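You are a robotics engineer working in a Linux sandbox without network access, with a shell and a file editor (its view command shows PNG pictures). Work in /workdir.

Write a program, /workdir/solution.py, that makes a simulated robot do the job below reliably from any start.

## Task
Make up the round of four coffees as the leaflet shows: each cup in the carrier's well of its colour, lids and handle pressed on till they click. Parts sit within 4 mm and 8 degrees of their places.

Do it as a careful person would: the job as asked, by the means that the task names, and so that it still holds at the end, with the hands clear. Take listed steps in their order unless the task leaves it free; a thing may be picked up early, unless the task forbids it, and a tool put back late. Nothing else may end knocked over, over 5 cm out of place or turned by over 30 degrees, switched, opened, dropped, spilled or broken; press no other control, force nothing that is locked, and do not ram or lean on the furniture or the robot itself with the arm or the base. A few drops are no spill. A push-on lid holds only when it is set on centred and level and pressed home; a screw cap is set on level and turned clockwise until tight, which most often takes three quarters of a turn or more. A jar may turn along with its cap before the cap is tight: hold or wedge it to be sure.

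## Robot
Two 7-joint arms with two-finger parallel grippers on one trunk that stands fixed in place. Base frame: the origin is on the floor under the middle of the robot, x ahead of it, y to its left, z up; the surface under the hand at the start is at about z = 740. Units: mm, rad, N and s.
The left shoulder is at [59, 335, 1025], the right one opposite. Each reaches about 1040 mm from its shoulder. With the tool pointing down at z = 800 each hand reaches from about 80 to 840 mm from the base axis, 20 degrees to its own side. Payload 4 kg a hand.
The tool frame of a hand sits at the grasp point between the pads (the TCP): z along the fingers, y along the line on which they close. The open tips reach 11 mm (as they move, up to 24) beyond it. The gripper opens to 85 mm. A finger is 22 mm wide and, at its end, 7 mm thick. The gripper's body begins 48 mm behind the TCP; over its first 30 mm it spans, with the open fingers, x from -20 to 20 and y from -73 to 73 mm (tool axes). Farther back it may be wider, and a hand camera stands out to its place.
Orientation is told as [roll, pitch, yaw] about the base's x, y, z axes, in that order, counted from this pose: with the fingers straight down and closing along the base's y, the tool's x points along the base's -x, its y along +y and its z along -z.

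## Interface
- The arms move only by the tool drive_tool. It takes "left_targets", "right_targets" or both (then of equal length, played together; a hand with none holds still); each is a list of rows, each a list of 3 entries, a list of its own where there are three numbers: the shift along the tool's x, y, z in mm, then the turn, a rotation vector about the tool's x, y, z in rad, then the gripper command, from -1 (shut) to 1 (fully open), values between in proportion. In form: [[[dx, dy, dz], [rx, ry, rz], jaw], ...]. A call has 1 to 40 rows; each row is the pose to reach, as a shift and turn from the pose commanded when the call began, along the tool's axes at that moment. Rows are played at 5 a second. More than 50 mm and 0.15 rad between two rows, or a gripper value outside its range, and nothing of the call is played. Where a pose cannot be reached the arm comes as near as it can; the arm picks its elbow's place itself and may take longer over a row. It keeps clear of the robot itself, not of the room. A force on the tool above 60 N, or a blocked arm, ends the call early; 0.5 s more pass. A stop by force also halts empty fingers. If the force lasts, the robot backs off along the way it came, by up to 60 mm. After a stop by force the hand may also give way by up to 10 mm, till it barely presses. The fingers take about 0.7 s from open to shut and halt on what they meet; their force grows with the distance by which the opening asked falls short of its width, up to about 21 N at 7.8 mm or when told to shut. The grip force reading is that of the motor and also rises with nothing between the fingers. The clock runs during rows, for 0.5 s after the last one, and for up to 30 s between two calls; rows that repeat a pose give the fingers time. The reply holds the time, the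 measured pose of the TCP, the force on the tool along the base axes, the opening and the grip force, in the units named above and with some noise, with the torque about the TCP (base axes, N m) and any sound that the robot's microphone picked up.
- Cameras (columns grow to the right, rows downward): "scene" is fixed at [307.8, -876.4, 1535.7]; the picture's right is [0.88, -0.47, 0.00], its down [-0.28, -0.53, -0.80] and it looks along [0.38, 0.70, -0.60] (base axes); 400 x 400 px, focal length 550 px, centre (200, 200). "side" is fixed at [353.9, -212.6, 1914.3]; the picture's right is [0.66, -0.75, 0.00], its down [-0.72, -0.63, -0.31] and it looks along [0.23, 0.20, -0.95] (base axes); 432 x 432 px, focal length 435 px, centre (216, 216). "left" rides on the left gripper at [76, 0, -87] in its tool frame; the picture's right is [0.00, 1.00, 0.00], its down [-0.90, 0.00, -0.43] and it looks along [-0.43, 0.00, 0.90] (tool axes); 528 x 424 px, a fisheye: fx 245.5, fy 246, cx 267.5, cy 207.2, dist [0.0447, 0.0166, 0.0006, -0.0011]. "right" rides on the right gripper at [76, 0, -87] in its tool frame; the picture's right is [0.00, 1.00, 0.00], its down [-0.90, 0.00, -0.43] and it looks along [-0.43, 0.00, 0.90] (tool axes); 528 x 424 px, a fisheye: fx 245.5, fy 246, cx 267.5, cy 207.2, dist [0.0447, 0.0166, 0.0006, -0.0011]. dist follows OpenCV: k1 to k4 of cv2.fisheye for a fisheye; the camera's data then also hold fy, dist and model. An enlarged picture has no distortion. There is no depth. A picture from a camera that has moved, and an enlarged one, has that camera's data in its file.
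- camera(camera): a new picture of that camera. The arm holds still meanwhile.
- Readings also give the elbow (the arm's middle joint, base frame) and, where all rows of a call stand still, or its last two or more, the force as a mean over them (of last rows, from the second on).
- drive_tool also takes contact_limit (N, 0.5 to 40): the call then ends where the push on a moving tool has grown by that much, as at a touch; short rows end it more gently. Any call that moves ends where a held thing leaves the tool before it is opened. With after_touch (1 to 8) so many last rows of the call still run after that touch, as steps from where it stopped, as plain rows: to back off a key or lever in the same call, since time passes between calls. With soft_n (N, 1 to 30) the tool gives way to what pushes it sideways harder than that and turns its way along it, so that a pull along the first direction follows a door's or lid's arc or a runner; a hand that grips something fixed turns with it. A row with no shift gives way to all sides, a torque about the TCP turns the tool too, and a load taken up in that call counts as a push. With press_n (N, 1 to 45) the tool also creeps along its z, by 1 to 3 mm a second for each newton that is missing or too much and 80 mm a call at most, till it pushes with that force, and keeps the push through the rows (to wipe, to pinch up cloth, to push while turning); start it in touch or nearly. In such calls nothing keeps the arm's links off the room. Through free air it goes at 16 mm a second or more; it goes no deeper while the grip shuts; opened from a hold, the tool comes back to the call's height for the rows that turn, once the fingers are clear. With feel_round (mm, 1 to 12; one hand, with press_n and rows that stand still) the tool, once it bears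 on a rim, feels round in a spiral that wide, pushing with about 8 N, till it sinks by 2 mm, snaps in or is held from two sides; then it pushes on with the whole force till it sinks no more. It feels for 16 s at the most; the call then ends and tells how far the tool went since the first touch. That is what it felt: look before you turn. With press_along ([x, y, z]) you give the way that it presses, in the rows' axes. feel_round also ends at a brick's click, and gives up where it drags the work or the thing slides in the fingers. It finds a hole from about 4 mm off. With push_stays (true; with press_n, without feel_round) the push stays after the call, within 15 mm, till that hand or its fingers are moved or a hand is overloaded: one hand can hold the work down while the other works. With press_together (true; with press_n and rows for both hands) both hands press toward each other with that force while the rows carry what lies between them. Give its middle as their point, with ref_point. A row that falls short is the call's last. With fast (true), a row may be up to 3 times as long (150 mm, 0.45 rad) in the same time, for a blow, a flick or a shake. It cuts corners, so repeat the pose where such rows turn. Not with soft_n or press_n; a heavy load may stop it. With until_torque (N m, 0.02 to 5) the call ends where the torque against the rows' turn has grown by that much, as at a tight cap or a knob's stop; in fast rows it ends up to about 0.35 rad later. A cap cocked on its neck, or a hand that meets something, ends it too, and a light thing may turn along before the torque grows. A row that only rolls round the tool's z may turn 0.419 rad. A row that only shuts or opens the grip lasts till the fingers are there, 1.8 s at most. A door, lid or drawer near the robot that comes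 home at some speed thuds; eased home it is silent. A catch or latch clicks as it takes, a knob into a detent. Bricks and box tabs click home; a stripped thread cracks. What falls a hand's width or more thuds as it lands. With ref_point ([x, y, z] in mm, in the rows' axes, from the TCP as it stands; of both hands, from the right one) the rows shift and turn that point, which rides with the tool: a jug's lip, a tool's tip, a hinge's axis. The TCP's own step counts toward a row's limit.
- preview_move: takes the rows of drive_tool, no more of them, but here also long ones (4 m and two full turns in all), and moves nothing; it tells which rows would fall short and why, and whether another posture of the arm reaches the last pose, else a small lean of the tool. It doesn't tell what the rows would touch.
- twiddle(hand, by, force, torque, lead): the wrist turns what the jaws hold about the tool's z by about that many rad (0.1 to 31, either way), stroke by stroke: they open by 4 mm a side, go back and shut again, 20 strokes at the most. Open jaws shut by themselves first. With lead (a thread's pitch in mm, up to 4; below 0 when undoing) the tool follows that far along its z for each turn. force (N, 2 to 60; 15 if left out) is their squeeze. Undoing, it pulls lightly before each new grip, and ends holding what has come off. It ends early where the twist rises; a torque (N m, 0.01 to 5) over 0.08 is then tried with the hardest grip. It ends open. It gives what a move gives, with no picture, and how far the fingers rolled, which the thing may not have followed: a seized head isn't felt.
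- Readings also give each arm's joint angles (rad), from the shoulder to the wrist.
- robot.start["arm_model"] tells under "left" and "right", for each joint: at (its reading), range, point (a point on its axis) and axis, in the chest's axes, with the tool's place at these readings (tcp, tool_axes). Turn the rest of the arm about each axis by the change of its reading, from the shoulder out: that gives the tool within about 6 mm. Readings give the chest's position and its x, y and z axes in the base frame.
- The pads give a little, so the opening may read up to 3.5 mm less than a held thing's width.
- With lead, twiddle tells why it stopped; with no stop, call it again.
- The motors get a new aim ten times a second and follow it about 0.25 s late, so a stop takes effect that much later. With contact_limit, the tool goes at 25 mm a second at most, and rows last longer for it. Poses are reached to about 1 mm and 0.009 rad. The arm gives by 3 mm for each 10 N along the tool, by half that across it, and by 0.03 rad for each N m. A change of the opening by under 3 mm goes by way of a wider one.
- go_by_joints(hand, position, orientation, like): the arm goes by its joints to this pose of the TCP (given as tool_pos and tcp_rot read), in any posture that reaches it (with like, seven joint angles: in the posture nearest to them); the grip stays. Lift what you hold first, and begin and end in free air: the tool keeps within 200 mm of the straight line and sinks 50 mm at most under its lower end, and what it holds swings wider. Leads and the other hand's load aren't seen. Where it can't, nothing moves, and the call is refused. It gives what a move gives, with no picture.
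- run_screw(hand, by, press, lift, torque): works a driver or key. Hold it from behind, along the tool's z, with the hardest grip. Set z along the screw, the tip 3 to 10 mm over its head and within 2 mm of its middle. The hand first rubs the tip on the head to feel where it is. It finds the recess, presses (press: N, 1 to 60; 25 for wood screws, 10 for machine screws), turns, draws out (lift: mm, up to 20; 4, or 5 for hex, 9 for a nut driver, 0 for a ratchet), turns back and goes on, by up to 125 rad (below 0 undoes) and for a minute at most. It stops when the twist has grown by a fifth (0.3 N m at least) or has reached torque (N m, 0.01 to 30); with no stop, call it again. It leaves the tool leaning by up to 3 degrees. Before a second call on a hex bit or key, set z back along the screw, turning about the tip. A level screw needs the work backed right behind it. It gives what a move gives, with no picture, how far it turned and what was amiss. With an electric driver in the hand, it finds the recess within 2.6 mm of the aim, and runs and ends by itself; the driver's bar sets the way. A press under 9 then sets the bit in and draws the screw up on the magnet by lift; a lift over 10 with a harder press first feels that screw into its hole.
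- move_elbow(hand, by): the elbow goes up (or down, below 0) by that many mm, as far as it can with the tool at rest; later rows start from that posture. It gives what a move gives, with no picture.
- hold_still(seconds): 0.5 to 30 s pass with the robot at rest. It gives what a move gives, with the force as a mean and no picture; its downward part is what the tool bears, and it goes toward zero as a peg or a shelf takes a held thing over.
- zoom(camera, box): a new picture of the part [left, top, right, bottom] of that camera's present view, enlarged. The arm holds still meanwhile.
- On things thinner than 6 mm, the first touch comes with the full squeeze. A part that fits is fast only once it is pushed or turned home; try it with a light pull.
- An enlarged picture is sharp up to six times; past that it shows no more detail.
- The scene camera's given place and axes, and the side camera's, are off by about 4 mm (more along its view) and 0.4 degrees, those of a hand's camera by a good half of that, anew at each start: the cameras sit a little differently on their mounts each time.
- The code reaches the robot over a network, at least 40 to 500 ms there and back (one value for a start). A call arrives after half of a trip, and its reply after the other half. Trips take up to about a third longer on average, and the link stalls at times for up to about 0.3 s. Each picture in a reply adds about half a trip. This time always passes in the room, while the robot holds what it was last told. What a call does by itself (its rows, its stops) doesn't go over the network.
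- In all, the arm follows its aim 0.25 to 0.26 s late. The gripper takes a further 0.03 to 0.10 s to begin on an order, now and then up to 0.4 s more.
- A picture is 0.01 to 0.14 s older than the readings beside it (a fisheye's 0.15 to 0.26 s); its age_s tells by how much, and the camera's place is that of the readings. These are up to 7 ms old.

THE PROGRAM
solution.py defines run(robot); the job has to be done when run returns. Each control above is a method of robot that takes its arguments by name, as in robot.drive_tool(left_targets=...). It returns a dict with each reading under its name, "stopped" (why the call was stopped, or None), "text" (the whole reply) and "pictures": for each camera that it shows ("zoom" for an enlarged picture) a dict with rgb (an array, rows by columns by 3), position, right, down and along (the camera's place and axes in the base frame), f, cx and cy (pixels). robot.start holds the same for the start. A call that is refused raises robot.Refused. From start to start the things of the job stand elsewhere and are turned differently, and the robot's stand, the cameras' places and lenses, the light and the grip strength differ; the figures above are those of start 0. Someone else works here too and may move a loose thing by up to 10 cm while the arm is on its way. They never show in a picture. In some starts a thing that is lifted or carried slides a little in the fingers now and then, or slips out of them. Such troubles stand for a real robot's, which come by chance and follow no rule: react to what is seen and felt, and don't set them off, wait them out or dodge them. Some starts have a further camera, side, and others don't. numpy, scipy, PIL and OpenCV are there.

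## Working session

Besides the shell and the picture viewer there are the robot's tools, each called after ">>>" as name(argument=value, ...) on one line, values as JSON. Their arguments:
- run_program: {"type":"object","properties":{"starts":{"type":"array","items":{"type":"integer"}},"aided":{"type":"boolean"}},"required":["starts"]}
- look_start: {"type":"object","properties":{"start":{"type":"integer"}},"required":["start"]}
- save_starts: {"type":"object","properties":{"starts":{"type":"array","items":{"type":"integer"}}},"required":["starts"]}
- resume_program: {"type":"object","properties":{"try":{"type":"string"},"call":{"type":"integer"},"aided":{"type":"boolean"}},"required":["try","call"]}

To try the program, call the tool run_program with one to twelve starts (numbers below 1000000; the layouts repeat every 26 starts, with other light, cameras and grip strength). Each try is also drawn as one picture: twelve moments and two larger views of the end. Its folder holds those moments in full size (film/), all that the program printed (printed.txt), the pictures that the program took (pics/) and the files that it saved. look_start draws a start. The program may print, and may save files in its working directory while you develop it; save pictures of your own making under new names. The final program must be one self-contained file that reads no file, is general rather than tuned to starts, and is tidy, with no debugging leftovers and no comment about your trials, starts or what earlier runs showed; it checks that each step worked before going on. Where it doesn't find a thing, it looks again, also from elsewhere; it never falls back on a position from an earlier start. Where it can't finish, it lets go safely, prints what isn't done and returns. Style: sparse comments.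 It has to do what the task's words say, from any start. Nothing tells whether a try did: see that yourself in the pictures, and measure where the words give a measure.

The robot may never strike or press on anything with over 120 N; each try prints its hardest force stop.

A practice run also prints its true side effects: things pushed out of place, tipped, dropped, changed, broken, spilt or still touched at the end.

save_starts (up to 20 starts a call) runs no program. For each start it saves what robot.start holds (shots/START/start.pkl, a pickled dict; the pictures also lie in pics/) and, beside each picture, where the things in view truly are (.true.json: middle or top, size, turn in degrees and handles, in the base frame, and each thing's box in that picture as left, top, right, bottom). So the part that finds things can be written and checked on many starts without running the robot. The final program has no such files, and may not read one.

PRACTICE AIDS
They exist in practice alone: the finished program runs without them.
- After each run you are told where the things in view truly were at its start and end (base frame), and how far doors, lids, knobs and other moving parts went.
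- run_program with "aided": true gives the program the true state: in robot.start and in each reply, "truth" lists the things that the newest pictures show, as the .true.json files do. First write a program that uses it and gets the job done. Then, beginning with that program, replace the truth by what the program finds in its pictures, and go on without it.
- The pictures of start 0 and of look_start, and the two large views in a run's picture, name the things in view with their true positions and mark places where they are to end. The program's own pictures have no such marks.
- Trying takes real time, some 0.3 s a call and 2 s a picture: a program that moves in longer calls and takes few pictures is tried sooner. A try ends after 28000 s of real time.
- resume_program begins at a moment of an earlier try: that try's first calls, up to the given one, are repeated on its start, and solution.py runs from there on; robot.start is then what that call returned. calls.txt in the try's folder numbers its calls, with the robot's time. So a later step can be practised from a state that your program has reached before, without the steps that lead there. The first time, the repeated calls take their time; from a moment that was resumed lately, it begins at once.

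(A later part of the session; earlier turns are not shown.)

```bash
cd /workdir; cat dev/40_job.py
```

```text
LOOKOUTS = np.array([(620, -280), (710, -10), (570, 220), (790, 280), (430, 10), (860, -330), (430, -350), (430, 360)])
NUDGES = np.array([(0, 0), (1.8, 0), (-1.8, 0), (0, 1.6), (0, -1.6), (3.5, 0), (-3.5, 0),
                   (2, 2), (-2, 2), (-2, -2), (2, -2)])
ELBOW_UP = [-0.41, 0.4, 0.0, 1.5, 0.0, 1.25, 0.3]
TRIES = 10


class Handler:
    """Looks, travels, takes and brings."""

    def __init__(self, robot):
        self.link = Link(robot)
        self.arms = [Arm(self.link, name) for name in SIDE]
        self.scene = Scene()
        self.planner = Planner(self.scene)
        self.active = self.arms[0]
        self.searches = 0

    def lift_clear(self, arm):
        above = self.planner.hover(arm.ordered, self.planner.cloud(arm))
        if above.p[2] > arm.ordered.p[2] + 1:
            arm.follow(sweep(arm.ordered, above), 8 if arm.load else 20, 3)

    def route(self, arm, goal):
        return next((path for path in islice(self.planner.routes(arm, goal), 5) if arm.can_follow(path)), None)

    def travel(self, arm, goal):
        self.lift_clear(arm)
        path = self.route(arm, goal)
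        if path is None:
            self.unwind(arm)
            path = self.route(arm, goal)
        if path is None:
            self.planner.grudges.append((arm.load, goal))
            raise Setback(f'the {arm.name} hand finds no free way')
        arm.follow(path, *((30, 3) if arm.load else (45, 2)))

    def unwind(self, arm):
        """Brings the arm back to its usual posture; a full cup has to stay where it is meanwhile."""
        if isinstance(arm.load, Cup):
            self.link.call('move_elbow', hand=arm.name, by=200)
        else:
            arm.move(shifted(arm.ordered, 110 * UP - 50 * outward(arm, arm.ordered.p)))
            arm.go_by_joints(arm.resting_place, ELBOW_UP)

    def engage(self, arm):
        if arm is not self.active:
            self.travel(self.active, self.active.resting_place)
            self.active = arm

    def look(self, arm):
        self.link.call('hold_still', seconds=0.7)
        view = View(self.link.call('camera', camera=arm.name)['pictures'][arm.name], arm)
        self.scene.views = [*self.scene.views[-1:], view]
        if arm.lost_load:
            raise Setback(f'the {arm.load.name} slipped out')
        if arm.load:
            self.scene.measure_load(arm, view)
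        return view

    def look_at(self, arm, spot, distance, **how):
        self.engage(arm)
        self.travel(arm, self.planner.vantage(arm, np.array([*spot[:2], self.scene.table]), distance, **how))
        return self.look(arm)

    def sight(self, arm, thing, allowed):
        """Measures a thing anew; it must not have gone farther than allowed."""
        before, view = thing.pose, self.look(arm)
        if not self.scene.track(thing, view):
            self.planner.grudges.append((thing, arm.pose))
            raise Setback(f'the {thing.name} is not where it was')
        if np.linalg.norm((thing.pose.p - before.p)[:2]) > allowed:
            raise Setback(f'the {thing.name} has moved')
        if upturned(thing.pose) != upturned(before):
            raise Setback(f'the {thing.name} lies the other way up')
        return view

    def check_carrier(self, arm):
        view = self.look(arm)
        if not self.scene.carrier_stayed(view):
            self.scene.carrier.sure = False
            raise Setback('the carrier has moved')
        return view

    def watch_neighbours(self, view, *known):
        for thing in self.scene.others(self.scene.leaflet, *self.scene.riders, *known):
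            if self.scene.exposure(thing, view) > 0.6:
                self.scene.track(thing, view)

    def search(self, things, spots, together=1):
        """Looks from one place after another till the things are found, in so many views taken together."""
        views = []
        for spot in spots:
            missing, absent = [thing for thing in things if not thing.sure], set()
            if not missing:
                break
            arm = next((arm for arm in self.arms if arm.load), self.arms[int(spot[1] < 0)])
            try:
                views.append(self.look_at(arm, spot, 390))
            except Setback:
                if arm.lost_load:
                    raise
                continue
            for thing in missing if len(views) >= together else ():
                if thing.name not in absent and not self.scene.find(thing, views[-together:]):
                    absent.add(thing.name)

    def require(self, thing):
        """Seeks a thing whose place is in doubt, each time from slightly different places."""
        if thing.sure:
            return
        spots = LOOKOUTS
        if thing.pose:
            last = thing.pose.p[:2]
            spots = [last, *sorted(LOOKOUTS, key=lambda spot: np.linalg.norm(spot - last))]
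        self.searches += 1
        self.search([thing], np.array(spots) + 50 * spin(2.4 * self.searches)[:2, 0])
        if not thing.sure:
            raise Setback(f'the {thing.name} was not found')

    def review(self):
        """Seeks anew all that is thought to be on the table round the carrier."""
        loose = self.scene.others(self.scene.carrier, *self.scene.riders)
        for thing in loose:
            thing.sure = False
        self.search(loose, LOOKOUTS, 3)

    def tune_camera(self, arm):
        scene = self.scene
        self.require(scene.carrier)
        views = []
        for distance, yaw, tilt in ((300, -1.5, -0.1), (230, 0, -0.5), (220, 1.5, 0)):
            views.append(self.look_at(arm, scene.carrier.pose.p, distance, yaw=yaw, tilt=tilt))
            if not scene.track(scene.carrier, views[-1]):
                raise Setback('the carrier is not where it was')
        result = calibrate(arm, scene.carrier, views, scene.others(scene.carrier), 4)
        if abs(result.pose.p[2] - NOMINAL_TABLE) < 2.5:
            result = calibrate(arm, scene.carrier, views, scene.others(scene.carrier), 0.1)
        if result.support < 0.5:
            arm.mount_error = np.zeros(6)
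            raise Setback('the views of the carrier do not agree')
        share = 1 / (1 + sum(other.calibrated for other in self.arms))
        scene.table += share * (result.pose.p[2] - scene.table)
        scene.put(scene.carrier, Pose(np.array([*result.pose.p[:2], scene.table]), result.pose.R))
        arm.calibrated = True

    def approach(self, arm, tool, opening):
        """Takes the open hand over a tool pose."""
        self.engage(arm)
        self.lift_clear(arm)
        arm.jaw = opening
        self.travel(arm, self.planner.hover(tool, self.planner.cloud(arm)))

    def lower(self, arm, thing, tool, gap):
        """Feels its way straight down to gap over the tool pose."""
        arm.move(self.planner.hover(tool, self.planner.cloud(arm)), 20)
        if arm.feel(tool.p + gap * UP - arm.ordered.p, 3):
            self.planner.grudges.append((thing, tool))
            raise Setback(f'the {arm.name} hand met something on its way down')

    def grip(self, arm, thing, tool):
        arm.settle(tool)
        arm.set_jaw(0)
        if abs(arm.opening - thing.WIDTH) > 4:
            thing.sure = False
            self.planner.grudges.append((thing, tool))
            raise Setback(f'the fingers missed the {thing.name}')

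    def take(self, thing, seat):
        """Picks a thing up with a grip that suits its seat, unless it is held already. Returns the arm."""
        if self.active.load is thing:
            return self.active
        self.require(thing)
        try:
            arm, grip = self.planner.choose_grip(self.arms, thing, seat, self.active)
        except Setback:
            self.planner.grudges.append((thing, thing.pose))
            self.review()
            raise
        self.approach(arm, compose(thing.pose, grip), thing.OPENING)
        self.watch_neighbours(self.sight(arm, thing, 25), thing)
        tool = compose(thing.pose, grip)
        if not self.planner.has_room(arm, tool, thing, inverse(grip), thing.OPENING):
            raise Setback(f'there is no room to grip the {thing.name} this way')
        self.lower(arm, thing, tool, 3)
        self.sight(arm, thing, 8)
        self.grip(arm, thing, compose(thing.pose, grip))
        arm.take_hold(thing, thing.pose)
        self.lift_clear(arm)
        self.look(arm)
        return arm

    def hand_over(self, giver, seat):
        """Passes a lid that is held upside down to the other hand, which then has it the right way up."""
        lid, taker = giver.load, next(arm for arm in self.arms if arm is not giver)
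        meeting, grip = self.planner.choose_meeting(giver, taker, seat)
        taker.jaw, empty = lid.OPENING, taker
        self.travel(giver, compose(meeting, inverse(giver.hold)))
        lid.pose = compose(giver.pose, giver.hold)
        tool = compose(lid.pose, grip)
        try:
            self.travel(taker, backed(tool, STAND_OFF))
            if taker.feel(tool.p - taker.ordered.p, 3):
                raise Setback('the hands did not meet as they should')
            self.grip(taker, lid, tool)
            taker.take_hold(lid, Pose(giver.taken_from.p, np.eye(3)))
            giver.load, empty, self.active = None, giver, taker
        finally:
            empty.set_jaw(lid.OPENING)
            empty.move(backed(empty.ordered, STAND_OFF), 15)
            self.travel(empty, empty.resting_place)

    def bring(self, arm, seat_of, index):
        """Carries the load to its seat and lets it in. seat_of gives the seat as it is known at the time."""
        thing, scene = arm.load, self.scene

        def tool():
            return compose(pick(seat_of().poses, index), inverse(arm.hold))

        def above():
            return self.planner.hover(tool(), self.planner.cloud(arm))

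        if thing.SIDESTEP:
            self.travel(arm, shifted(above(), -thing.SIDESTEP * camera_side(tool().R)))
        else:
            self.travel(arm, self.planner.vantage(arm, scene.carrier.pose.p, 260))
        view = self.sight(arm, scene.carrier, 25)
        self.watch_neighbours(view, thing, scene.carrier)
        scene.measure_seated(view)
        if not self.planner.has_room(arm, tool(), thing, arm.hold, thing.RELEASE, scene.carrier):
            raise Setback(f'there is no room to place the {thing.name} this way')
        self.travel(arm, above())
        self.lower(arm, thing, tool(), thing.ENTRY + 9)
        self.check_carrier(arm)
        self.insert(arm, tool())

    def try_seat(self, arm, tool, nudge):
        """Lowers the load a little to the side of the tool pose. Tells how high over that pose it stops."""
        thing = arm.load
        arm.settle(shifted(tool, spin(yaw_of(tool.R)) @ [*nudge, thing.ENTRY + 5]), arm.hold.p)
        touched = arm.feel((thing.DEPTH - thing.ENTRY - 5) * UP, thing.TOUCH, 2.5)
        if arm.lost_load:
            raise Setback(f'the {thing.name} slipped out')
        if not touched and thing.DEPTH < 0:
            raise Setback(f'there was nothing under the {thing.name}')
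        return arm.pose.p[2] - tool.p[2]

    def insert(self, arm, tool):
        """Lowers the load into its seat; where it stops high, seeks the spot nearby where it sinks deepest."""
        thing, heights = arm.load, []
        for nudge in NUDGES[:thing.NUDGES]:
            heights.append(self.try_seat(arm, tool, nudge))
            if heights[-1] < thing.SEATED:
                return
            arm.rise(4, 10)
        highest = thing.SEATED + 1.5
        if min(heights) > highest or self.try_seat(arm, tool, NUDGES[np.argmin(heights)]) > highest:
            raise Setback(f'the {thing.name} did not go into its place')

    def press(self, arm, forces, clicks):
        """Pushes down, harder each time, till there has been a click more than so many."""
        for force in forces:
            if self.link.clicks > clicks or not arm.feel(-(0.5 * force + 8) * UP, force, 2.5):
                break
            arm.move(arm.pose, 10)
        return self.link.clicks > clicks

    def release(self, arm):
        thing = arm.load
        thing.pose = compose(arm.pose, arm.hold)
        arm.set_jaw(thing.RELEASE)
        arm.load = None
        if thing is self.scene.handle:
            arm.move(backed(arm.ordered, 50), 20)
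        else:
            thing.pose = Pose(thing.pose.p, np.eye(3))

    def put_back(self, arm):
        thing = arm.load
        seat = table_seat(thing, arm.taken_from, () if thing is self.scene.handle else self.planner.spare_spots(thing))
        spot = pick(seat.poses, self.planner.choose_seat(arm, seat))
        tool = compose(spot, inverse(arm.hold))
        self.travel(arm, self.planner.hover(tool, self.planner.cloud(arm)))
        arm.feel(tool.p - 12 * UP - arm.ordered.p, 2.5)
        if arm.lost_load or arm.pose.p[2] - tool.p[2] > 12:
            raise Setback(f'the {thing.name} could not be put back')
        self.release(arm)
        thing.pose, thing.sure = Pose(spot.p, arm.taken_from.R), False
        self.lift_clear(arm)

    def recover(self):
        """After a setback: notes what was lost, takes the hand up, and puts down what it could not place."""
        self.link.call('hold_still', seconds=0.5)
        arm = self.active
        if arm.lost_load:
            thing, arm.load = arm.load, None
            thing.pose = Pose(np.array([*arm.pose.p[:2], self.scene.table + thing.levels[0]]), thing.stances[0])
            thing.sure = False
        if not arm.load and arm.jaw == 0:
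            arm.set_jaw(min(arm.opening + 20, FULL_OPENING))
        self.lift_clear(arm)
        arm.setbacks += 1
        if arm.load and arm.setbacks % 3 == 0:
            self.put_back(arm)


class Job(Handler):
    def __init__(self, robot):
        super().__init__(robot)
        self.covered = []
        self.clicks_before = 0
        self.locked = False

    def survey(self):
        pictures = self.link.robot.start['pictures']
        self.scene.find_leaflet([View(picture) for name, picture in pictures.items() if name not in SIDE])
        self.search(self.scene.things, LOOKOUTS, 3)

    def serve(self, cup):
        scene = self.scene
        self.require(scene.carrier)
        if not self.in_well(cup):
            arm = self.take(cup, cup_seat(scene, cup))
            self.bring(arm, lambda: cup_seat(scene, cup), self.planner.choose_seat(arm, cup_seat(scene, cup)))
            self.check_carrier(arm)
            self.release(arm)
            self.lift_clear(arm)
            scene.track(cup, self.sight(arm, scene.carrier, 150))
        if not self.in_well(cup):
            raise Setback(f'the {cup.name} does not stand in the middle of its well')
        scene.riders.append(cup)

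    def in_well(self, cup):
        if self.active.load is cup:
            return False
        self.require(cup)
        return np.linalg.norm((cup.pose.p - self.scene.well(cup)) * [1, 1, 0.5]) < 3.3

    def next_lid(self):
        """The lid in the hand, or else the farthest of those that gave the least trouble."""
        troubles = [thing for thing, _ in self.planner.grudges]
        return self.active.load or min(
            (lid for lid in self.scene.lids if lid not in self.scene.riders),
            key=lambda lid: (not lid.sure, troubles.count(lid), -np.linalg.norm(lid.pose.p) if lid.sure else 0))

    def press_lid(self, arm, clicks):
        """A lid may click only as the push eases; the cup then hangs on it and is set down again."""
        if self.press(arm, (18, 26, 34), clicks):
            return True
        arm.move(shifted(arm.pose, 16 * UP), 3)
        self.link.call('hold_still', seconds=1)
        if self.link.clicks > clicks:
            arm.feel(-22 * UP, 8, 2.5)
        return self.link.clicks > clicks

    def cover(self):
        scene, lid = self.scene, self.next_lid()
        open_cups = [cup for cup in scene.cups if cup not in self.covered]
        self.require(scene.carrier)
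        self.require(lid)
        lying = self.active.taken_from if self.active.load else lid.pose
        if upturned(lying):
            self.hand_over(self.take(lid, table_seat(lid, lying)), lid_seat(open_cups))
        arm = self.take(lid, lid_seat(open_cups))
        which, index = divmod(self.planner.choose_seat(arm, lid_seat(open_cups)), len(YAWS))
        cup, clicks = open_cups[which], self.link.clicks
        self.bring(arm, lambda: lid_seat([cup]), index)
        if not self.press_lid(arm, clicks):
            self.put_back(arm)
            raise Setback(f'the lid of the {cup.name} did not click')
        scene.riders.append(lid)
        self.covered.append(cup)
        self.release(arm)
        lid.pose = pick(lid_seat([cup]).poses, 0)

    def stand_handle(self):
        scene, handle = self.scene, self.scene.handle
        self.require(scene.carrier)
        arm = self.take(handle, handle_seat(scene))
        index = self.planner.choose_seat(arm, handle_seat(scene))
        self.clicks_before = self.link.clicks
        self.bring(arm, lambda: handle_seat(scene), index)
        if scene.socket_is_empty(self.check_carrier(arm)):
            raise Setback('the handle went down beside its socket')
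        scene.riders.append(handle)
        self.release(arm)
        handle.pose = Pose(handle_seat(scene).poses.p[0], spin(yaw_of(handle.pose.R)))

    def lock_handle(self):
        """Grips the bar from above, sets it straight and presses it home."""
        scene, handle = self.scene, self.scene.handle
        if self.link.clicks == self.clicks_before:
            self.require(scene.carrier)
            arm, grip = self.planner.choose_bar_grip(self.arms, self.active)
            self.approach(arm, compose(handle.pose, grip), handle.BAR_OPENING)
            self.sight(arm, scene.carrier, 25)
            self.lower(arm, handle, compose(handle.pose, grip), 2)
            self.check_carrier(arm)
            try:
                self.grip(arm, handle, compose(handle.pose, grip))
            finally:
                if arm.opening < handle.WIDTH / 2:
                    scene.riders.remove(handle)
            turning = handle_turn(scene)
            arm.follow(compose(turning, compose(inverse(handle.pose), arm.ordered)), 10, 3)
            handle.pose = pick(turning, -1)
            if not self.press(arm, (10, 18, 28), self.clicks_before):
                raise Setback('the handle did not click')
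            arm.set_jaw(handle.BAR_OPENING)
        self.locked = True

    def fit_handle(self):
        if self.scene.handle not in self.scene.riders:
            self.stand_handle()
        self.lock_handle()

    def attempt(self, step, *arguments):
        for tried in range(TRIES):
            try:
                if tried:
                    self.recover()
                return step(*arguments)
            except Setback as setback:
                if tried == TRIES - 1:
                    raise
                print(f'Trying again: {setback}.')

    def work(self):
        self.survey()
        for arm in sorted(self.arms, key=lambda arm: arm is not self.active):
            self.attempt(self.tune_camera, arm)
        for cup in self.scene.cups:
            self.attempt(self.serve, cup)
        while len(self.covered) < len(self.scene.cups):
            self.attempt(self.cover)
        self.attempt(self.fit_handle)

    def withdraw(self):
        arm = self.active
        if arm.load:
            self.put_back(arm)
        self.travel(arm, arm.resting_place)

    def left_undone(self):
        cups = self.scene.cups
        return ([f'the {cup.name} is not in its well' for cup in cups if cup not in self.scene.riders]
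                + [f'the {cup.name} has no lid pressed on' for cup in cups if cup not in self.covered]
                + ['the handle is not pressed home'] * (not self.locked))


def run(robot):
    job = Job(robot)
    try:
        job.work()
    except Setback as setback:
        print(f'Giving up: {setback}.')
        with suppress(Setback):
            job.recover()
    with suppress(Setback):
        job.attempt(job.withdraw)
    undone = job.left_undone()
    print(f'Not done: {"; ".join(undone)}.' if undone else 'The round is made up.')
```

```bash
cd /workdir; cat dev/10_core.py; cat dev/22_things.py
```

```text
"""Makes up the coffee round: four cups into their wells, four lids, then the handle.

Lengths are in mm and angles in rad, in the base frame unless a name says otherwise.
"""
from collections import namedtuple
from contextlib import suppress
from itertools import islice

import cv2
import numpy as np
from scipy.optimize import least_squares
from scipy.spatial import ConvexHull
from scipy.spatial.transform import Rotation

UP = np.array([0.0, 0.0, 1.0])
FINGERS_DOWN = np.diag([-1.0, 1.0, -1.0])
SIDE = {'left': 1, 'right': -1}
FULL_OPENING = 85.0

Pose = namedtuple('Pose', 'p R')


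class Setback(Exception):
    """A step did not work out; it may be tried again after a new look."""


def turn(vector):
    return Rotation.from_rotvec(vector).as_matrix()


def turn_of(matrix):
    return Rotation.from_matrix(matrix).as_rotvec()


def spin(yaw):
    return turn(np.multiply.outer(yaw, UP))


def wrap(angle, period=2 * np.pi):
    return (angle + period / 2) % period - period / 2


def unit(v):
    return v / np.maximum(np.linalg.norm(v, axis=-1, keepdims=True), 1e-9)


def aim(yaw, tilt=0.0):
    """Tool axes. A positive tilt takes the camera under the hand, a negative one over it."""
    return spin(yaw) @ turn(np.multiply.outer(tilt, [0.0, -1.0, 0.0])) @ FINGERS_DOWN


def yaw_of(R):
    return np.arctan2(-R[..., 0, 1], R[..., 1, 1])


def shifted(pose, by):
    return Pose(pose.p + by, pose.R)


def backed(tool, by):
    return shifted(tool, -by * tool.R[..., 2])


def upturned(pose):
    return pose.R[2, 2] < -0.7


def compose(a, b):
    return Pose(a.p + (a.R @ b.p[..., None])[..., 0], a.R @ b.R)


def inverse(a):
    return Pose(-a.R.T @ a.p, a.R.T)


def place(pose, points):
    return points @ np.swapaxes(pose.R, -1, -2) + pose.p[..., None, :]


def sweep(a, b, yaw_change=None, least=2):
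    """Closely spaced poses from a to b, turning about the vertical by yaw_change."""
    if yaw_change is None:
        yaw_change = wrap(yaw_of(b.R) - yaw_of(a.R))
    rest = turn_of(a.R.T @ spin(-yaw_change) @ b.R)
    count = least + int(max(np.linalg.norm(b.p - a.p) / 8, (abs(yaw_change) + np.linalg.norm(rest)) / 0.05))
    t = np.linspace(0, 1, count)
    return Pose(a.p + np.outer(t, b.p - a.p), spin(t * yaw_change) @ a.R @ turn(np.outer(t, rest)))


def pick(path, index):
    return Pose(path.p[index], path.R[index])


def paced(path, step, swing=0.125, ramp=2):
    """Poses along a path, one for each row, with a soft start and end."""
    angles = np.linalg.norm(turn_of(np.swapaxes(path.R[:-1], 1, 2) @ path.R[1:]), axis=1)
    lengths = np.linalg.norm(np.diff(path.p, axis=0), axis=1)
    reached = np.concatenate([[0], np.cumsum(np.maximum(lengths / step, angles / swing) + 1e-9)])
    speeds = np.convolve(np.ones(int(np.ceil(reached[-1]))), np.ones(ramp))
    at = np.interp(np.cumsum(speeds) / speeds.sum() * reached[-1], reached, np.arange(len(reached)))
    i = np.minimum(at.astype(int), len(reached) - 2)
    t = (at - i)[:, None]
    return Pose(path.p[i] + t * (path.p[i + 1] - path.p[i]),
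                path.R[i] @ turn(t * turn_of(np.swapaxes(path.R[i], 1, 2) @ path.R[i + 1])))


def tip_length(opening):
    """How far the fingertips reach beyond the TCP."""
    return np.sqrt(57.15 ** 2 - (opening / 2 - 5.5) ** 2) - 32.6


def box_corners(xs, ys, zs):
    return np.array([[x, y, z] for x in xs for y in ys for z in zs], float)


def hand_blocks(opening):
    """The fingers and the palm as convex blocks of eight corners, in tool axes."""
    half, tip = opening / 2, tip_length(opening)
    blocks = [box_corners((-20, 20), (-38, 38), (-80, -48))]
    for s in (-1, 1):
        blocks.append(box_corners((-11, 11), (s * half, s * (half + 7)), (tip - 38, tip)))
        for low, high in (((13.5, half + 7, half + 11, tip - 24), (13.5, half - 2, half + 25, tip - 44)),
                          ((14.0, half + 10, half + 26, tip - 44), (14.0, 38, 72, -78)),
                          ((19.5, half - 3, half + 11, tip - 42), (19.5, 6, 20, -80))):
            blocks.append(np.array([[x * end[0], s * y, end[3]]
                                    for x in (-1, 1) for end in (low, high) for y in end[1:3]]))
    return blocks


class Link:
    """The connection to the robot; keeps the newest readings and counts clicks."""

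    def __init__(self, robot):
        self.robot = robot
        self.readings = dict(robot.start)
        self.clicks = 0

    def call(self, control, **arguments):
        try:
            reply = getattr(self.robot, control)(**arguments)
        except self.robot.Refused as refusal:
            raise Setback(f'{control} was refused: {refusal}') from None
        self.readings.update(reply)
        sound = str(reply.get('heard', ''))
        self.clicks += 'snap' in sound or 'click' in sound
        return reply


class Arm:
    def __init__(self, link, name):
        self.link, self.name, self.side = link, name, SIDE[name]
        model = link.readings['arm_model'][name]
        points = np.array(model['point'])
        self.shoulder = points[1] + link.readings['chest position']
        self.upper_arm = np.linalg.norm(points[3] - points[1])
        self.forearm = np.linalg.norm(points[5] - points[3])
        self.hand_length = np.linalg.norm(model['tcp'] - points[5])
        self.ordered = self.pose
        self.jaw = min(self.opening, FULL_OPENING)
        self.mount_error, self.calibrated = np.zeros(6), False
        self.resting_place = Pose(np.array([470.0, 540.0 * self.side, 1080.0]), aim(np.pi + 0.4 * self.side))
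        self.load = self.hold = self.first_hold = self.taken_from = None
        self.setbacks = 0

    def reading(self, what):
        return np.array(self.link.readings[f'{self.name}_{what}'], float)

    @property
    def pose(self):
        return Pose(self.reading('tool_pos'),
                    Rotation.from_euler('xyz', self.reading('tcp_rot')).as_matrix() @ FINGERS_DOWN)

    @property
    def opening(self):
        return float(self.reading('opening'))

    @property
    def lost_load(self):
        return self.load is not None and self.opening < self.load.WIDTH - 8

    def take_hold(self, thing, taken_from):
        """Notes that the thing is in the fingers, midway between the pads."""
        hold = compose(inverse(self.pose), thing.pose)
        self.hold = self.first_hold = Pose(hold.p * [1, 0, 1], hold.R)
        self.load, self.taken_from, self.setbacks = thing, taken_from, 0

    def posture(self, poses):
        """With the elbow up: spare reach, joints 5, 6 and 7."""
        x, y, z = np.moveaxis(poses.R, -1, 0)
        span = poses.p - self.hand_length * z - self.shoulder
        d = np.linalg.norm(span, axis=-1, keepdims=True)
        out = span / d
        lift = unit(UP - out * out[..., 2:])
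        along = np.clip((self.forearm ** 2 + d ** 2 - self.upper_arm ** 2) / (2 * d * self.forearm), -1, 1)
        forearm = along * out - np.sqrt(1 - along ** 2) * lift
        hinge = np.cross(lift, out)
        spare = np.minimum(self.upper_arm + self.forearm - d[..., 0], d[..., 0] - 290)
        twist = np.arctan2((z * hinge).sum(-1), (z * np.cross(hinge, forearm)).sum(-1))
        bend = np.arccos(np.clip((forearm * z).sum(-1), -1, 1))
        roll = -self.side * np.arctan2((forearm * y).sum(-1), (forearm * x).sum(-1))
        return spare, twist, bend, roll

    def strain(self, poses):
        """A cost for awkward postures, infinite for those out of reach."""
        spare, twist, bend, roll = self.posture(poses)
        within = (spare > 10) & (bend > 0.3) & (bend < 1.92) & (abs(twist) < 1.9) & (abs(roll) < 2.75)
        cost = sum(np.maximum(excess, 0) ** 2 for excess in (
            (45 - spare) / 35, (0.7 - bend) / 0.35, (bend - 1.7) / 0.25, (abs(twist) - 1.2) / 0.7,
            (abs(roll) - 1.7) / 0.7))
        return np.where(within, cost, np.inf)

    def rows(self, poses):
        start = self.ordered
        shifts, turns = (poses.p - start.p) @ start.R, turn_of(start.R.T @ poses.R)
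        for i in range(1, len(turns)):
            other_way = turns[i] - 2 * np.pi * unit(turns[i])
            if np.linalg.norm(other_way - turns[i - 1]) < np.linalg.norm(turns[i] - turns[i - 1]):
                turns[i] = other_way
        jaw = float(np.clip(2 * self.jaw / FULL_OPENING - 1, -1, 1))
        return [[shift.tolist(), vector.tolist(), jaw] for shift, vector in zip(shifts, turns)]

    def can_follow(self, path):
        """Asks the robot itself whether the path is within its reach."""
        marks = np.unique(np.linspace(0, len(path.p) - 1, min(38, len(path.p))).round().astype(int))
        reply = self.link.call('preview_move', **{f'{self.name}_targets': self.rows(pick(path, marks))})
        return 'fall short' not in reply['text']

    def play(self, poses, **options):
        """Plays one row for each pose. Returns False if a touch ended the move early."""
        while len(poses.p):
            far = np.linalg.norm(turn_of(self.ordered.R.T @ poses.R), axis=1) > 2.9
            count = min(40, np.argmax(far) if far.any() else len(far))
            part, poses = pick(poses, slice(count)), pick(poses, slice(count, None))
            reply = self.link.call('drive_tool', **{f'{self.name}_targets': self.rows(part)}, **options)
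            if 'out of reach' in reply['text']:
                self.ordered = self.pose
                raise Setback(f'the {self.name} arm fell short')
            if reply['stopped']:
                self.ordered = self.pose
                return False
            self.ordered = pick(part, -1)
        return True

    def follow(self, path, step=45, ramp=2):
        if not self.play(paced(path, step, ramp=ramp)):
            raise Setback(f'the {self.load.name} slipped out' if self.lost_load else f'the {self.name} arm was stopped')
        if np.linalg.norm(self.pose.p - self.ordered.p) > 4:
            self.ordered = self.pose

    def move(self, pose, step=45):
        self.follow(sweep(self.ordered, pose), step)

    def rise(self, by, step=25):
        self.move(shifted(self.ordered, by * UP), step)

    def go_by_joints(self, pose, like):
        angles = Rotation.from_matrix(pose.R @ FINGERS_DOWN).as_euler('xyz')
        self.link.call('go_by_joints', hand=self.name, position=pose.p.tolist(), orientation=angles.tolist(), like=like)
        self.ordered = self.pose

    def feel(self, by, limit, step=5):
        """Moves slowly till the push grows by limit. Returns True if it did."""
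        path = sweep(self.ordered, shifted(self.ordered, by))
        return not self.play(paced(path, step, ramp=1), contact_limit=limit)

    def set_jaw(self, opening):
        self.jaw = opening
        self.play(pick(sweep(self.ordered, self.ordered), [0, 0, 0]))

    def settle(self, pose, point=np.zeros(3), tolerance=0.5):
        """Corrects the arm's sag and friction till a point on the tool is where pose has it."""
        self.move(pose, 20)
        for _ in range(4):
            now = self.pose
            miss = pose.p + pose.R @ point - now.p - now.R @ point
            lean = turn_of(pose.R @ now.R.T)
            if np.linalg.norm(miss * [1, 1, 0.5]) < tolerance and np.linalg.norm(lean) < 0.012:
                break
            R = turn(0.8 * lean) @ self.ordered.R
            self.play(Pose((self.ordered.p + 0.8 * miss + (self.ordered.R - R) @ point)[None], R[None]))


YAWS = np.linspace(0, 2 * np.pi, 32, endpoint=False)

Edge = namedtuple('Edge', 'points outward channel profile trust', defaults=[1.0])
Probe = namedtuple('Probe', 'points normals channel')


def circle(radius, z=0.0, count=32, at=(0, 0)):
    angles = np.linspace(0, 2 * np.pi, count, endpoint=False)
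    return np.stack([at[0] + radius * np.cos(angles), at[1] + radius * np.sin(angles), np.full(count, z)], 1)


def lathe(*profile, count=32, at=(0, 0)):
    return np.concatenate([circle(radius, z, count, at) for radius, z in profile])


def ring_probe(channel, profile, count, rise, at=(0, 0)):
    """Points round an axis whose surface faces outward, and upward by rise."""
    return Probe(lathe(*profile, count=count, at=at), unit(lathe(*[(1, rise)] * len(profile), count=count)), channel)


def facing_out(points, tangents, centre, eye):
    across = unit(np.cross(tangents, points - eye))
    return across * np.sign(((points - centre) * across).sum(1, keepdims=True))


def ring_edge(radius, z, eye, at=(0, 0)):
    points, centre = circle(radius, z, 48, at), np.array([*at, z])
    return points, facing_out(points, np.cross(UP, points - centre), centre, eye)


def off_axis(points, eye, z):
    """How far from the axis the eye's rays through the points pass the height z."""
    return np.linalg.norm((points + (eye - points) * (z - points[:, 2:]) / (eye[2] - points[:, 2:]))[:, :2], axis=1)


class Solid:
    """A convex piece of a thing."""

    def __init__(self, points):
        self.points, self.centre = points, points.mean(0)
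        self.radius = np.linalg.norm(points - self.centre, axis=1).max()
        self.planes = np.unique(ConvexHull(points).equations.round(4), axis=0)

    def distance(self, points):
        return (points @ self.planes[:, :3].T + self.planes[:, 3]).max(-1)

    def overlaps(self, points, eye, behind=False):
        """Which points it hides from the eye; with behind, also those that it lies behind."""
        start = self.planes[:, :3] @ eye + self.planes[:, 3] + 0.3
        rate = (points - eye) @ self.planes[:, :3].T + 1e-9
        enter = np.where(rate < 0, -start / rate, 0).max(-1)
        leave = np.where(rate > 0, -start / rate, 9 if behind else 1).min(-1)
        return enter < leave

    def outline(self, eye, spacing=2.5):
        axes = np.linalg.svd((self.centre - eye)[None])[2]
        local = (self.points - eye) @ axes.T
        corners = self.points[cv2.convexHull(np.float32(1000 * local[:, 1:] / local[:, :1]), returnPoints=False)[:, 0]]
        sides = np.roll(corners, -1, axis=0) - corners
        ends = np.cumsum(np.linalg.norm(np.cross(sides, axes[0]), axis=1))
        at = np.interp(np.arange(spacing / 2, ends[-1], spacing), [0, *ends], np.arange(len(ends) + 1))
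        side = at.astype(int)
        points = corners[side] + (at - side)[:, None] * sides[side]
        return points, facing_out(points, sides[side], self.centre, eye)


def grip_at(R, edge, corner, width):
    """The tool pose that has an edge of the shut fingertips, given by its x, at corner."""
    return Pose(corner - R @ [edge, 0, tip_length(width)], R)


class Thing:
    """Something on the table. Its shape is given in its own frame, with z along its axis.

    levels: the heights over the table at which its origin may rest; stances: how it may stand there.
    marks: what a picture shows round its origin in any stance; turned_marks: what depends on the stance.
    leeway: how far a fit may shift and turn it; LEAN: how far it may lean, standing on an edge.
    grips: tool poses in its frame, each with a cost.
    PLAY: how far it usually swings between the pads, leans toward one of them and rolls about its axis.
    Heights over its seat: at ENTRY it meets the seat's rim, under SEATED it is in, and it is lowered to DEPTH,
    or till the push is TOUCH. NUDGES: at how many spots that is tried.
    """
    solids, marks, turned_marks, grips = [], [], [], []
    levels, stances, symmetries, overturns = [0], np.eye(3)[None], np.eye(3)[None], []
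    SIDESTEP, LEAST_SUPPORT, LEAN = 55.0, 0.45, 0

    def __init__(self, name, pose=None):
        self.name, self.pose, self.sure, self.seen_from = name, pose, False, None

    @property
    def points(self):
        return np.concatenate([solid.points for solid in self.solids])

    def silhouette(self, eye, solids, spacing=2.5):
        parts = []
        for solid in solids:
            points, outward = solid.outline(eye, spacing)
            free = np.ones(len(points), bool)
            for other in self.solids:
                if other is not solid:
                    free &= ~other.overlaps(points + np.multiply.outer([0, 2], outward), eye, behind=True).any(0)
            parts.append((points[free], outward[free]))
        return [np.concatenate(part) for part in zip(*parts)]

    def edges(self, eye):
        return [Edge(*self.silhouette(eye, self.solids), 'bright', 'rise')]

    def perches(self, scene):
        """Places off the table where its origin may be."""
        return np.zeros((0, 3))

    def merges_with(self, other):
        """Whether its outline is lost in front of the other thing."""
        return False

    def hides(self, points, eye, behind=False):
        points, eye = (points - self.pose.p) @ self.pose.R, (eye - self.pose.p) @ self.pose.R
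        return np.any([solid.overlaps(points, eye, behind) for solid in self.solids], axis=0)

    def distance(self, points, within=40):
        points = (points - self.pose.p) @ self.pose.R
        distances = np.full(points.shape[:-1], float(within))
        for solid in self.solids:
            near = ((points - solid.centre) ** 2).sum(-1) < (solid.radius + within) ** 2
            distances[near] = np.minimum(distances[near], solid.distance(points[near]))
        return distances


class Carrier(Thing):
    """Origin on the table, under the socket; the handle's bar belongs along x."""
    CORNERS = dict(zip(COLOURS, np.array([(-1, 1), (1, 1), (-1, -1), (1, -1)])))
    WELLS = {colour: 45.8 * corner for colour, corner in CORNERS.items()}
    FLOOR, WELL_TOP, SOCKET_FLOOR, SOCKET_TOP = 6.5, 31.0, 10.0, 26.0
    plate = Solid(np.concatenate([lathe((34.8, 0), (34.8, 6), at=49.2 * corner) for corner in CORNERS.values()]))
    wells = {colour: Solid(lathe((27.8, 6), (27.3, 31), at=at)) for colour, at in WELLS.items()}
    solids = [plate, Solid(lathe((11.3, 6), (11.3, SOCKET_TOP))), *wells.values()]
    marks = [[Probe(circle(15, 25, 5), UP, 'dark')], [Probe(circle(66, 25, 23), UP, 'coloured')]]
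    turned_marks = [[ring_probe('is ' + colour, [(25.5, 26)], 7, 0.5, at) for colour, at in WELLS.items()],
                    [ring_probe('dark', [(50, 6), (75, 6)], 4, 0.8)],
                    [Probe(np.concatenate(grid(93, (-35, 0, 35), 0) @ spin(np.arange(4) * np.pi / 2)), UP, 'pale')]]
    stances = spin(np.arange(0, 2 * np.pi, 0.13))
    leeway = (6, 6, 3, 0, 0, 0.1)

    def edges(self, eye):
        edges = [Edge(*self.silhouette(eye, [self.plate]), 'grey', 'rise')]
        for colour, well in self.wells.items():
            edges.append(Edge(*well.outline(eye), colour, 'fall'))
            edges.append(Edge(*ring_edge(22.4, self.WELL_TOP, eye, self.WELLS[colour]), 'bright', 'rise'))
        return edges


class Cup(Thing):
    """Origin in the middle of the rim."""
    HEIGHT, WIDTH, OPENING, RELEASE, LEAN = 54.0, 51.0, 76.0, 66.0, 0.08
    ENTRY, SEATED, DEPTH, TOUCH, NUDGES = 24.5, 13.0, -4.0, 2.5, 1
    PLAY = (0, 0.03, 0)
    solids = [Solid(lathe((18.2, -52), (26, -1)))]
    levels, symmetries = [54, 71], spin(YAWS)
    leeway = (6, 6, 8, 0, 0, 0)
    # High on the pads the rim is held securely; the fingertips then land on the well just before the cup does.
    grips = [(Pose(12 * aim(0, -tilt)[:, 2], aim(0, -tilt)), 1.5 * tilt) for tilt in (0, 0.15, 0.3, 0.45, 0.6, 0.75)]

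    def __init__(self, colour, pose=None):
        super().__init__(f'{colour} cup', pose)
        self.colour = colour
        self.marks = [[ring_probe('is ' + colour, [(21.5, -25)], 6, -0.3)],
                      [ring_probe('is ' + colour, [(23, -10), (18, -42)], 9, -0.3)],
                      [Probe(circle(14, 0, 6), UP, 'plain')], [Probe(circle(50, -25, 8), UP, 'plain')]]

    def edges(self, eye):
        points, outward = self.solids[0].outline(eye)
        wall = (points[:, 2] < -6) & (off_axis(points, eye, 0) > 28)
        coffee, ashore = ring_edge(21.5, -21.6, eye)
        through_mouth = off_axis(coffee, eye, 0) < 22.5
        near, onto_near = ring_edge(24.25, -1, eye)
        far, onto_far = ring_edge(24.5, 0, eye)
        over_coffee, over_wall = off_axis(near, eye, -21.6) < 20, off_axis(far, eye, -10) > 25.5
        return [Edge(*ring_edge(25.9, -0.5, eye), 'grey', 'ridge', 0.4),
                Edge(near[over_coffee], onto_near[over_coffee], 'grey', 'rise', 1.3),
                Edge(far[over_wall], onto_far[over_wall], 'grey', 'rise'),
                Edge(points[wall], outward[wall], self.colour, 'fall'),
                Edge(coffee[through_mouth], ashore[through_mouth], 'grey', 'rise', 0.4)]

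    def perches(self, scene):
        if not scene.carrier.pose:
            return super().perches(scene)
        return scene.well(self) + grid((-4, 0, 4), (-4, 0, 4), 0)


class Lid(Thing):
    """Origin in its middle. One that has fallen may lie upside down."""
    WIDTH, OPENING, RELEASE, LEAST_SUPPORT, OVER_RIM = 57.0, 73.0, 70.0, 0.62, 1.8
    ENTRY, SEATED, DEPTH, TOUCH, NUDGES = 6.0, 2.7, -6.0, 2.5, 5
    PLAY = (0, 0, 0)
    solids = [Solid(lathe((28.1, -7.8), (28.25, 0.2))), Solid(lathe((25.4, 0.2), (24.45, 7.8)))]
    marks = [[Probe(circle(10, 2, 3), UP, 'dark')], [Probe(circle(23, 0, 10), UP, 'dark')],
             [ring_probe('pale', [(38, -7.8)], 14, 0.8)]]
    levels, symmetries, overturns = [7.8], spin(YAWS), [np.diag([-1.0, 1.0, -1.0])]
    leeway = (6, 6, 5, 0, 0, 0)
    grips = [(grip_at(aim(0, -tilt), -11, np.array([11 - 6 * ramp(tilt, 0, 0.45), 0, -7]), 57), 3 * tilt)
             for tilt in (0, 0.15, 0.3, 0.45, 0.6, 0.75)]

    def edges(self, eye):
        def far_arc(radius, z, profile):
            points, outward = ring_edge(radius, z, eye)
            far = (unit(points * [1, 1, 0]) * unit(eye - points)).sum(1) < -0.2
            return Edge(points[far], outward[far], 'grey', profile)

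        return [*super().edges(eye), far_arc(19.3, 7.8, 'rise') if eye[2] > 0 else far_arc(26.3, -1, 'fall')]

    def perches(self, scene):
        rims = [cup.pose.p for cup in scene.riders if isinstance(cup, Cup)]
        return np.reshape(rims, (-1, 3)) + self.OVER_RIM * UP

    def merges_with(self, other):
        return isinstance(other, (Lid, Handle))


class Handle(Thing):
    """Origin at the pin's tip; the bar lies along x. Lying on the table, y points up."""
    WIDTH, OPENING, RELEASE, BAR_OPENING, LEAST_SUPPORT, SIDESTEP = 16.0, 36.0, 30.0, 44.0, 0.62, 0
    ENTRY, SEATED, DEPTH, TOUCH, NUDGES = 16.0, 10.0, 2.0, 4.0, 11
    PLAY = (0.04, 0, 0.08)
    LYING, FACE = turn([np.pi / 2, 0, 0]), np.array([0.0, 1.0, 0.0])
    solids = [Solid(lathe((4, 0), (5.2, 1.5), (5.6, 16))), Solid(lathe((8, 16), (8, 105))),
              Solid(np.concatenate([box_corners((-37.3 + a, 37.3 - a), (-8 + b, 8 - b), (105 + c, 121 - c))
                                    for a, b, c in ((0, 3, 3), (3, 0, 3), (3, 3, 0), (1.4, 1.4, 1.4))]))]
    marks = [[Probe(grid(0, 0, 0), FACE, 'dark')], [Probe(circle(17, -4, 8) @ LYING, FACE, 'pale')]]
    turned_marks = [[Probe(grid(0, 0, (20, 50, 80, 110)), FACE, 'dark')],
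                    [Probe(grid((-32, -16, 16, 32), 0, 111), FACE, 'dark')],
                    [Probe(np.concatenate([grid((-19, 19), -4, (5, 35, 65, 88)), grid(0, -4, 130)]), FACE, 'pale')]]
    levels = [8]
    stances = spin(np.arange(0, 2 * np.pi, 0.07)) @ LYING
    leeway = (6, 6, 1.5, 0, 0, 0.08)
    grips = [(grip_at(turn([-np.pi / 2, 0, 0]) @ aim(np.pi / 2, tilt), 11, np.array([0, -6.8, 77]), 16), cost)
             for tilt, cost in ((0.45, 0), (0.56, 0), (0.66, 0.3))]
    bar_grips = [(Pose(113 * UP - 15 * aim(yaw, tilt)[:, 2], aim(yaw, tilt)), 3 * abs(tilt))
                 for yaw in (0, np.pi) for tilt in (-0.4, -0.2, 0, 0.2, 0.4)]

    def edges(self, eye):
        return [Edge(*self.silhouette(eye, self.solids[:1], 1.0), 'bright', 'rise'),
                Edge(*self.silhouette(eye, self.solids[1:]), 'bright', 'rise')]

    def merges_with(self, other):
        return isinstance(other, (Lid, Carrier))


class Leaflet(Thing):
    """Origin in the middle of its lower edge; it leans back along x. Known by its two lowest drawings."""
    SHEET = turn([0, 0.57, 0]).T
    FACE = np.array([-1.0, 0.0, 0.0]) @ SHEET
    solids = [Solid(np.concatenate([grid((-6, 195), (-212, 212), (0, 8)), grid((148, 195), (-212, 212), 268)]))]
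    marks = [[Probe(grid(0, (-115, -90), (33, 57)) @ SHEET, FACE, 'dark')],
             [Probe(grid(0, (-30, 30), (25, 60)) @ SHEET, FACE, 'pale')]]
    turned_marks = [[Probe(grid(0, (-125, -79), (22, 68)) @ SHEET, FACE, 'dark')],
                    [Probe(grid(0, (-150, -54, 0, 45, 165), (20, 45, 70)) @ SHEET, FACE, 'pale'),
                     Probe(grid(0, (-120, -85), (3, 100)) @ SHEET, FACE, 'pale')],
                    [Probe(np.array([[0, 103, 68], [0, 128, 48], [0, 78, 50], [0, 100, 40]]) @ SHEET, FACE, 'dark')]]
    stances = spin(np.arange(-0.4, 0.41, 0.04))
```

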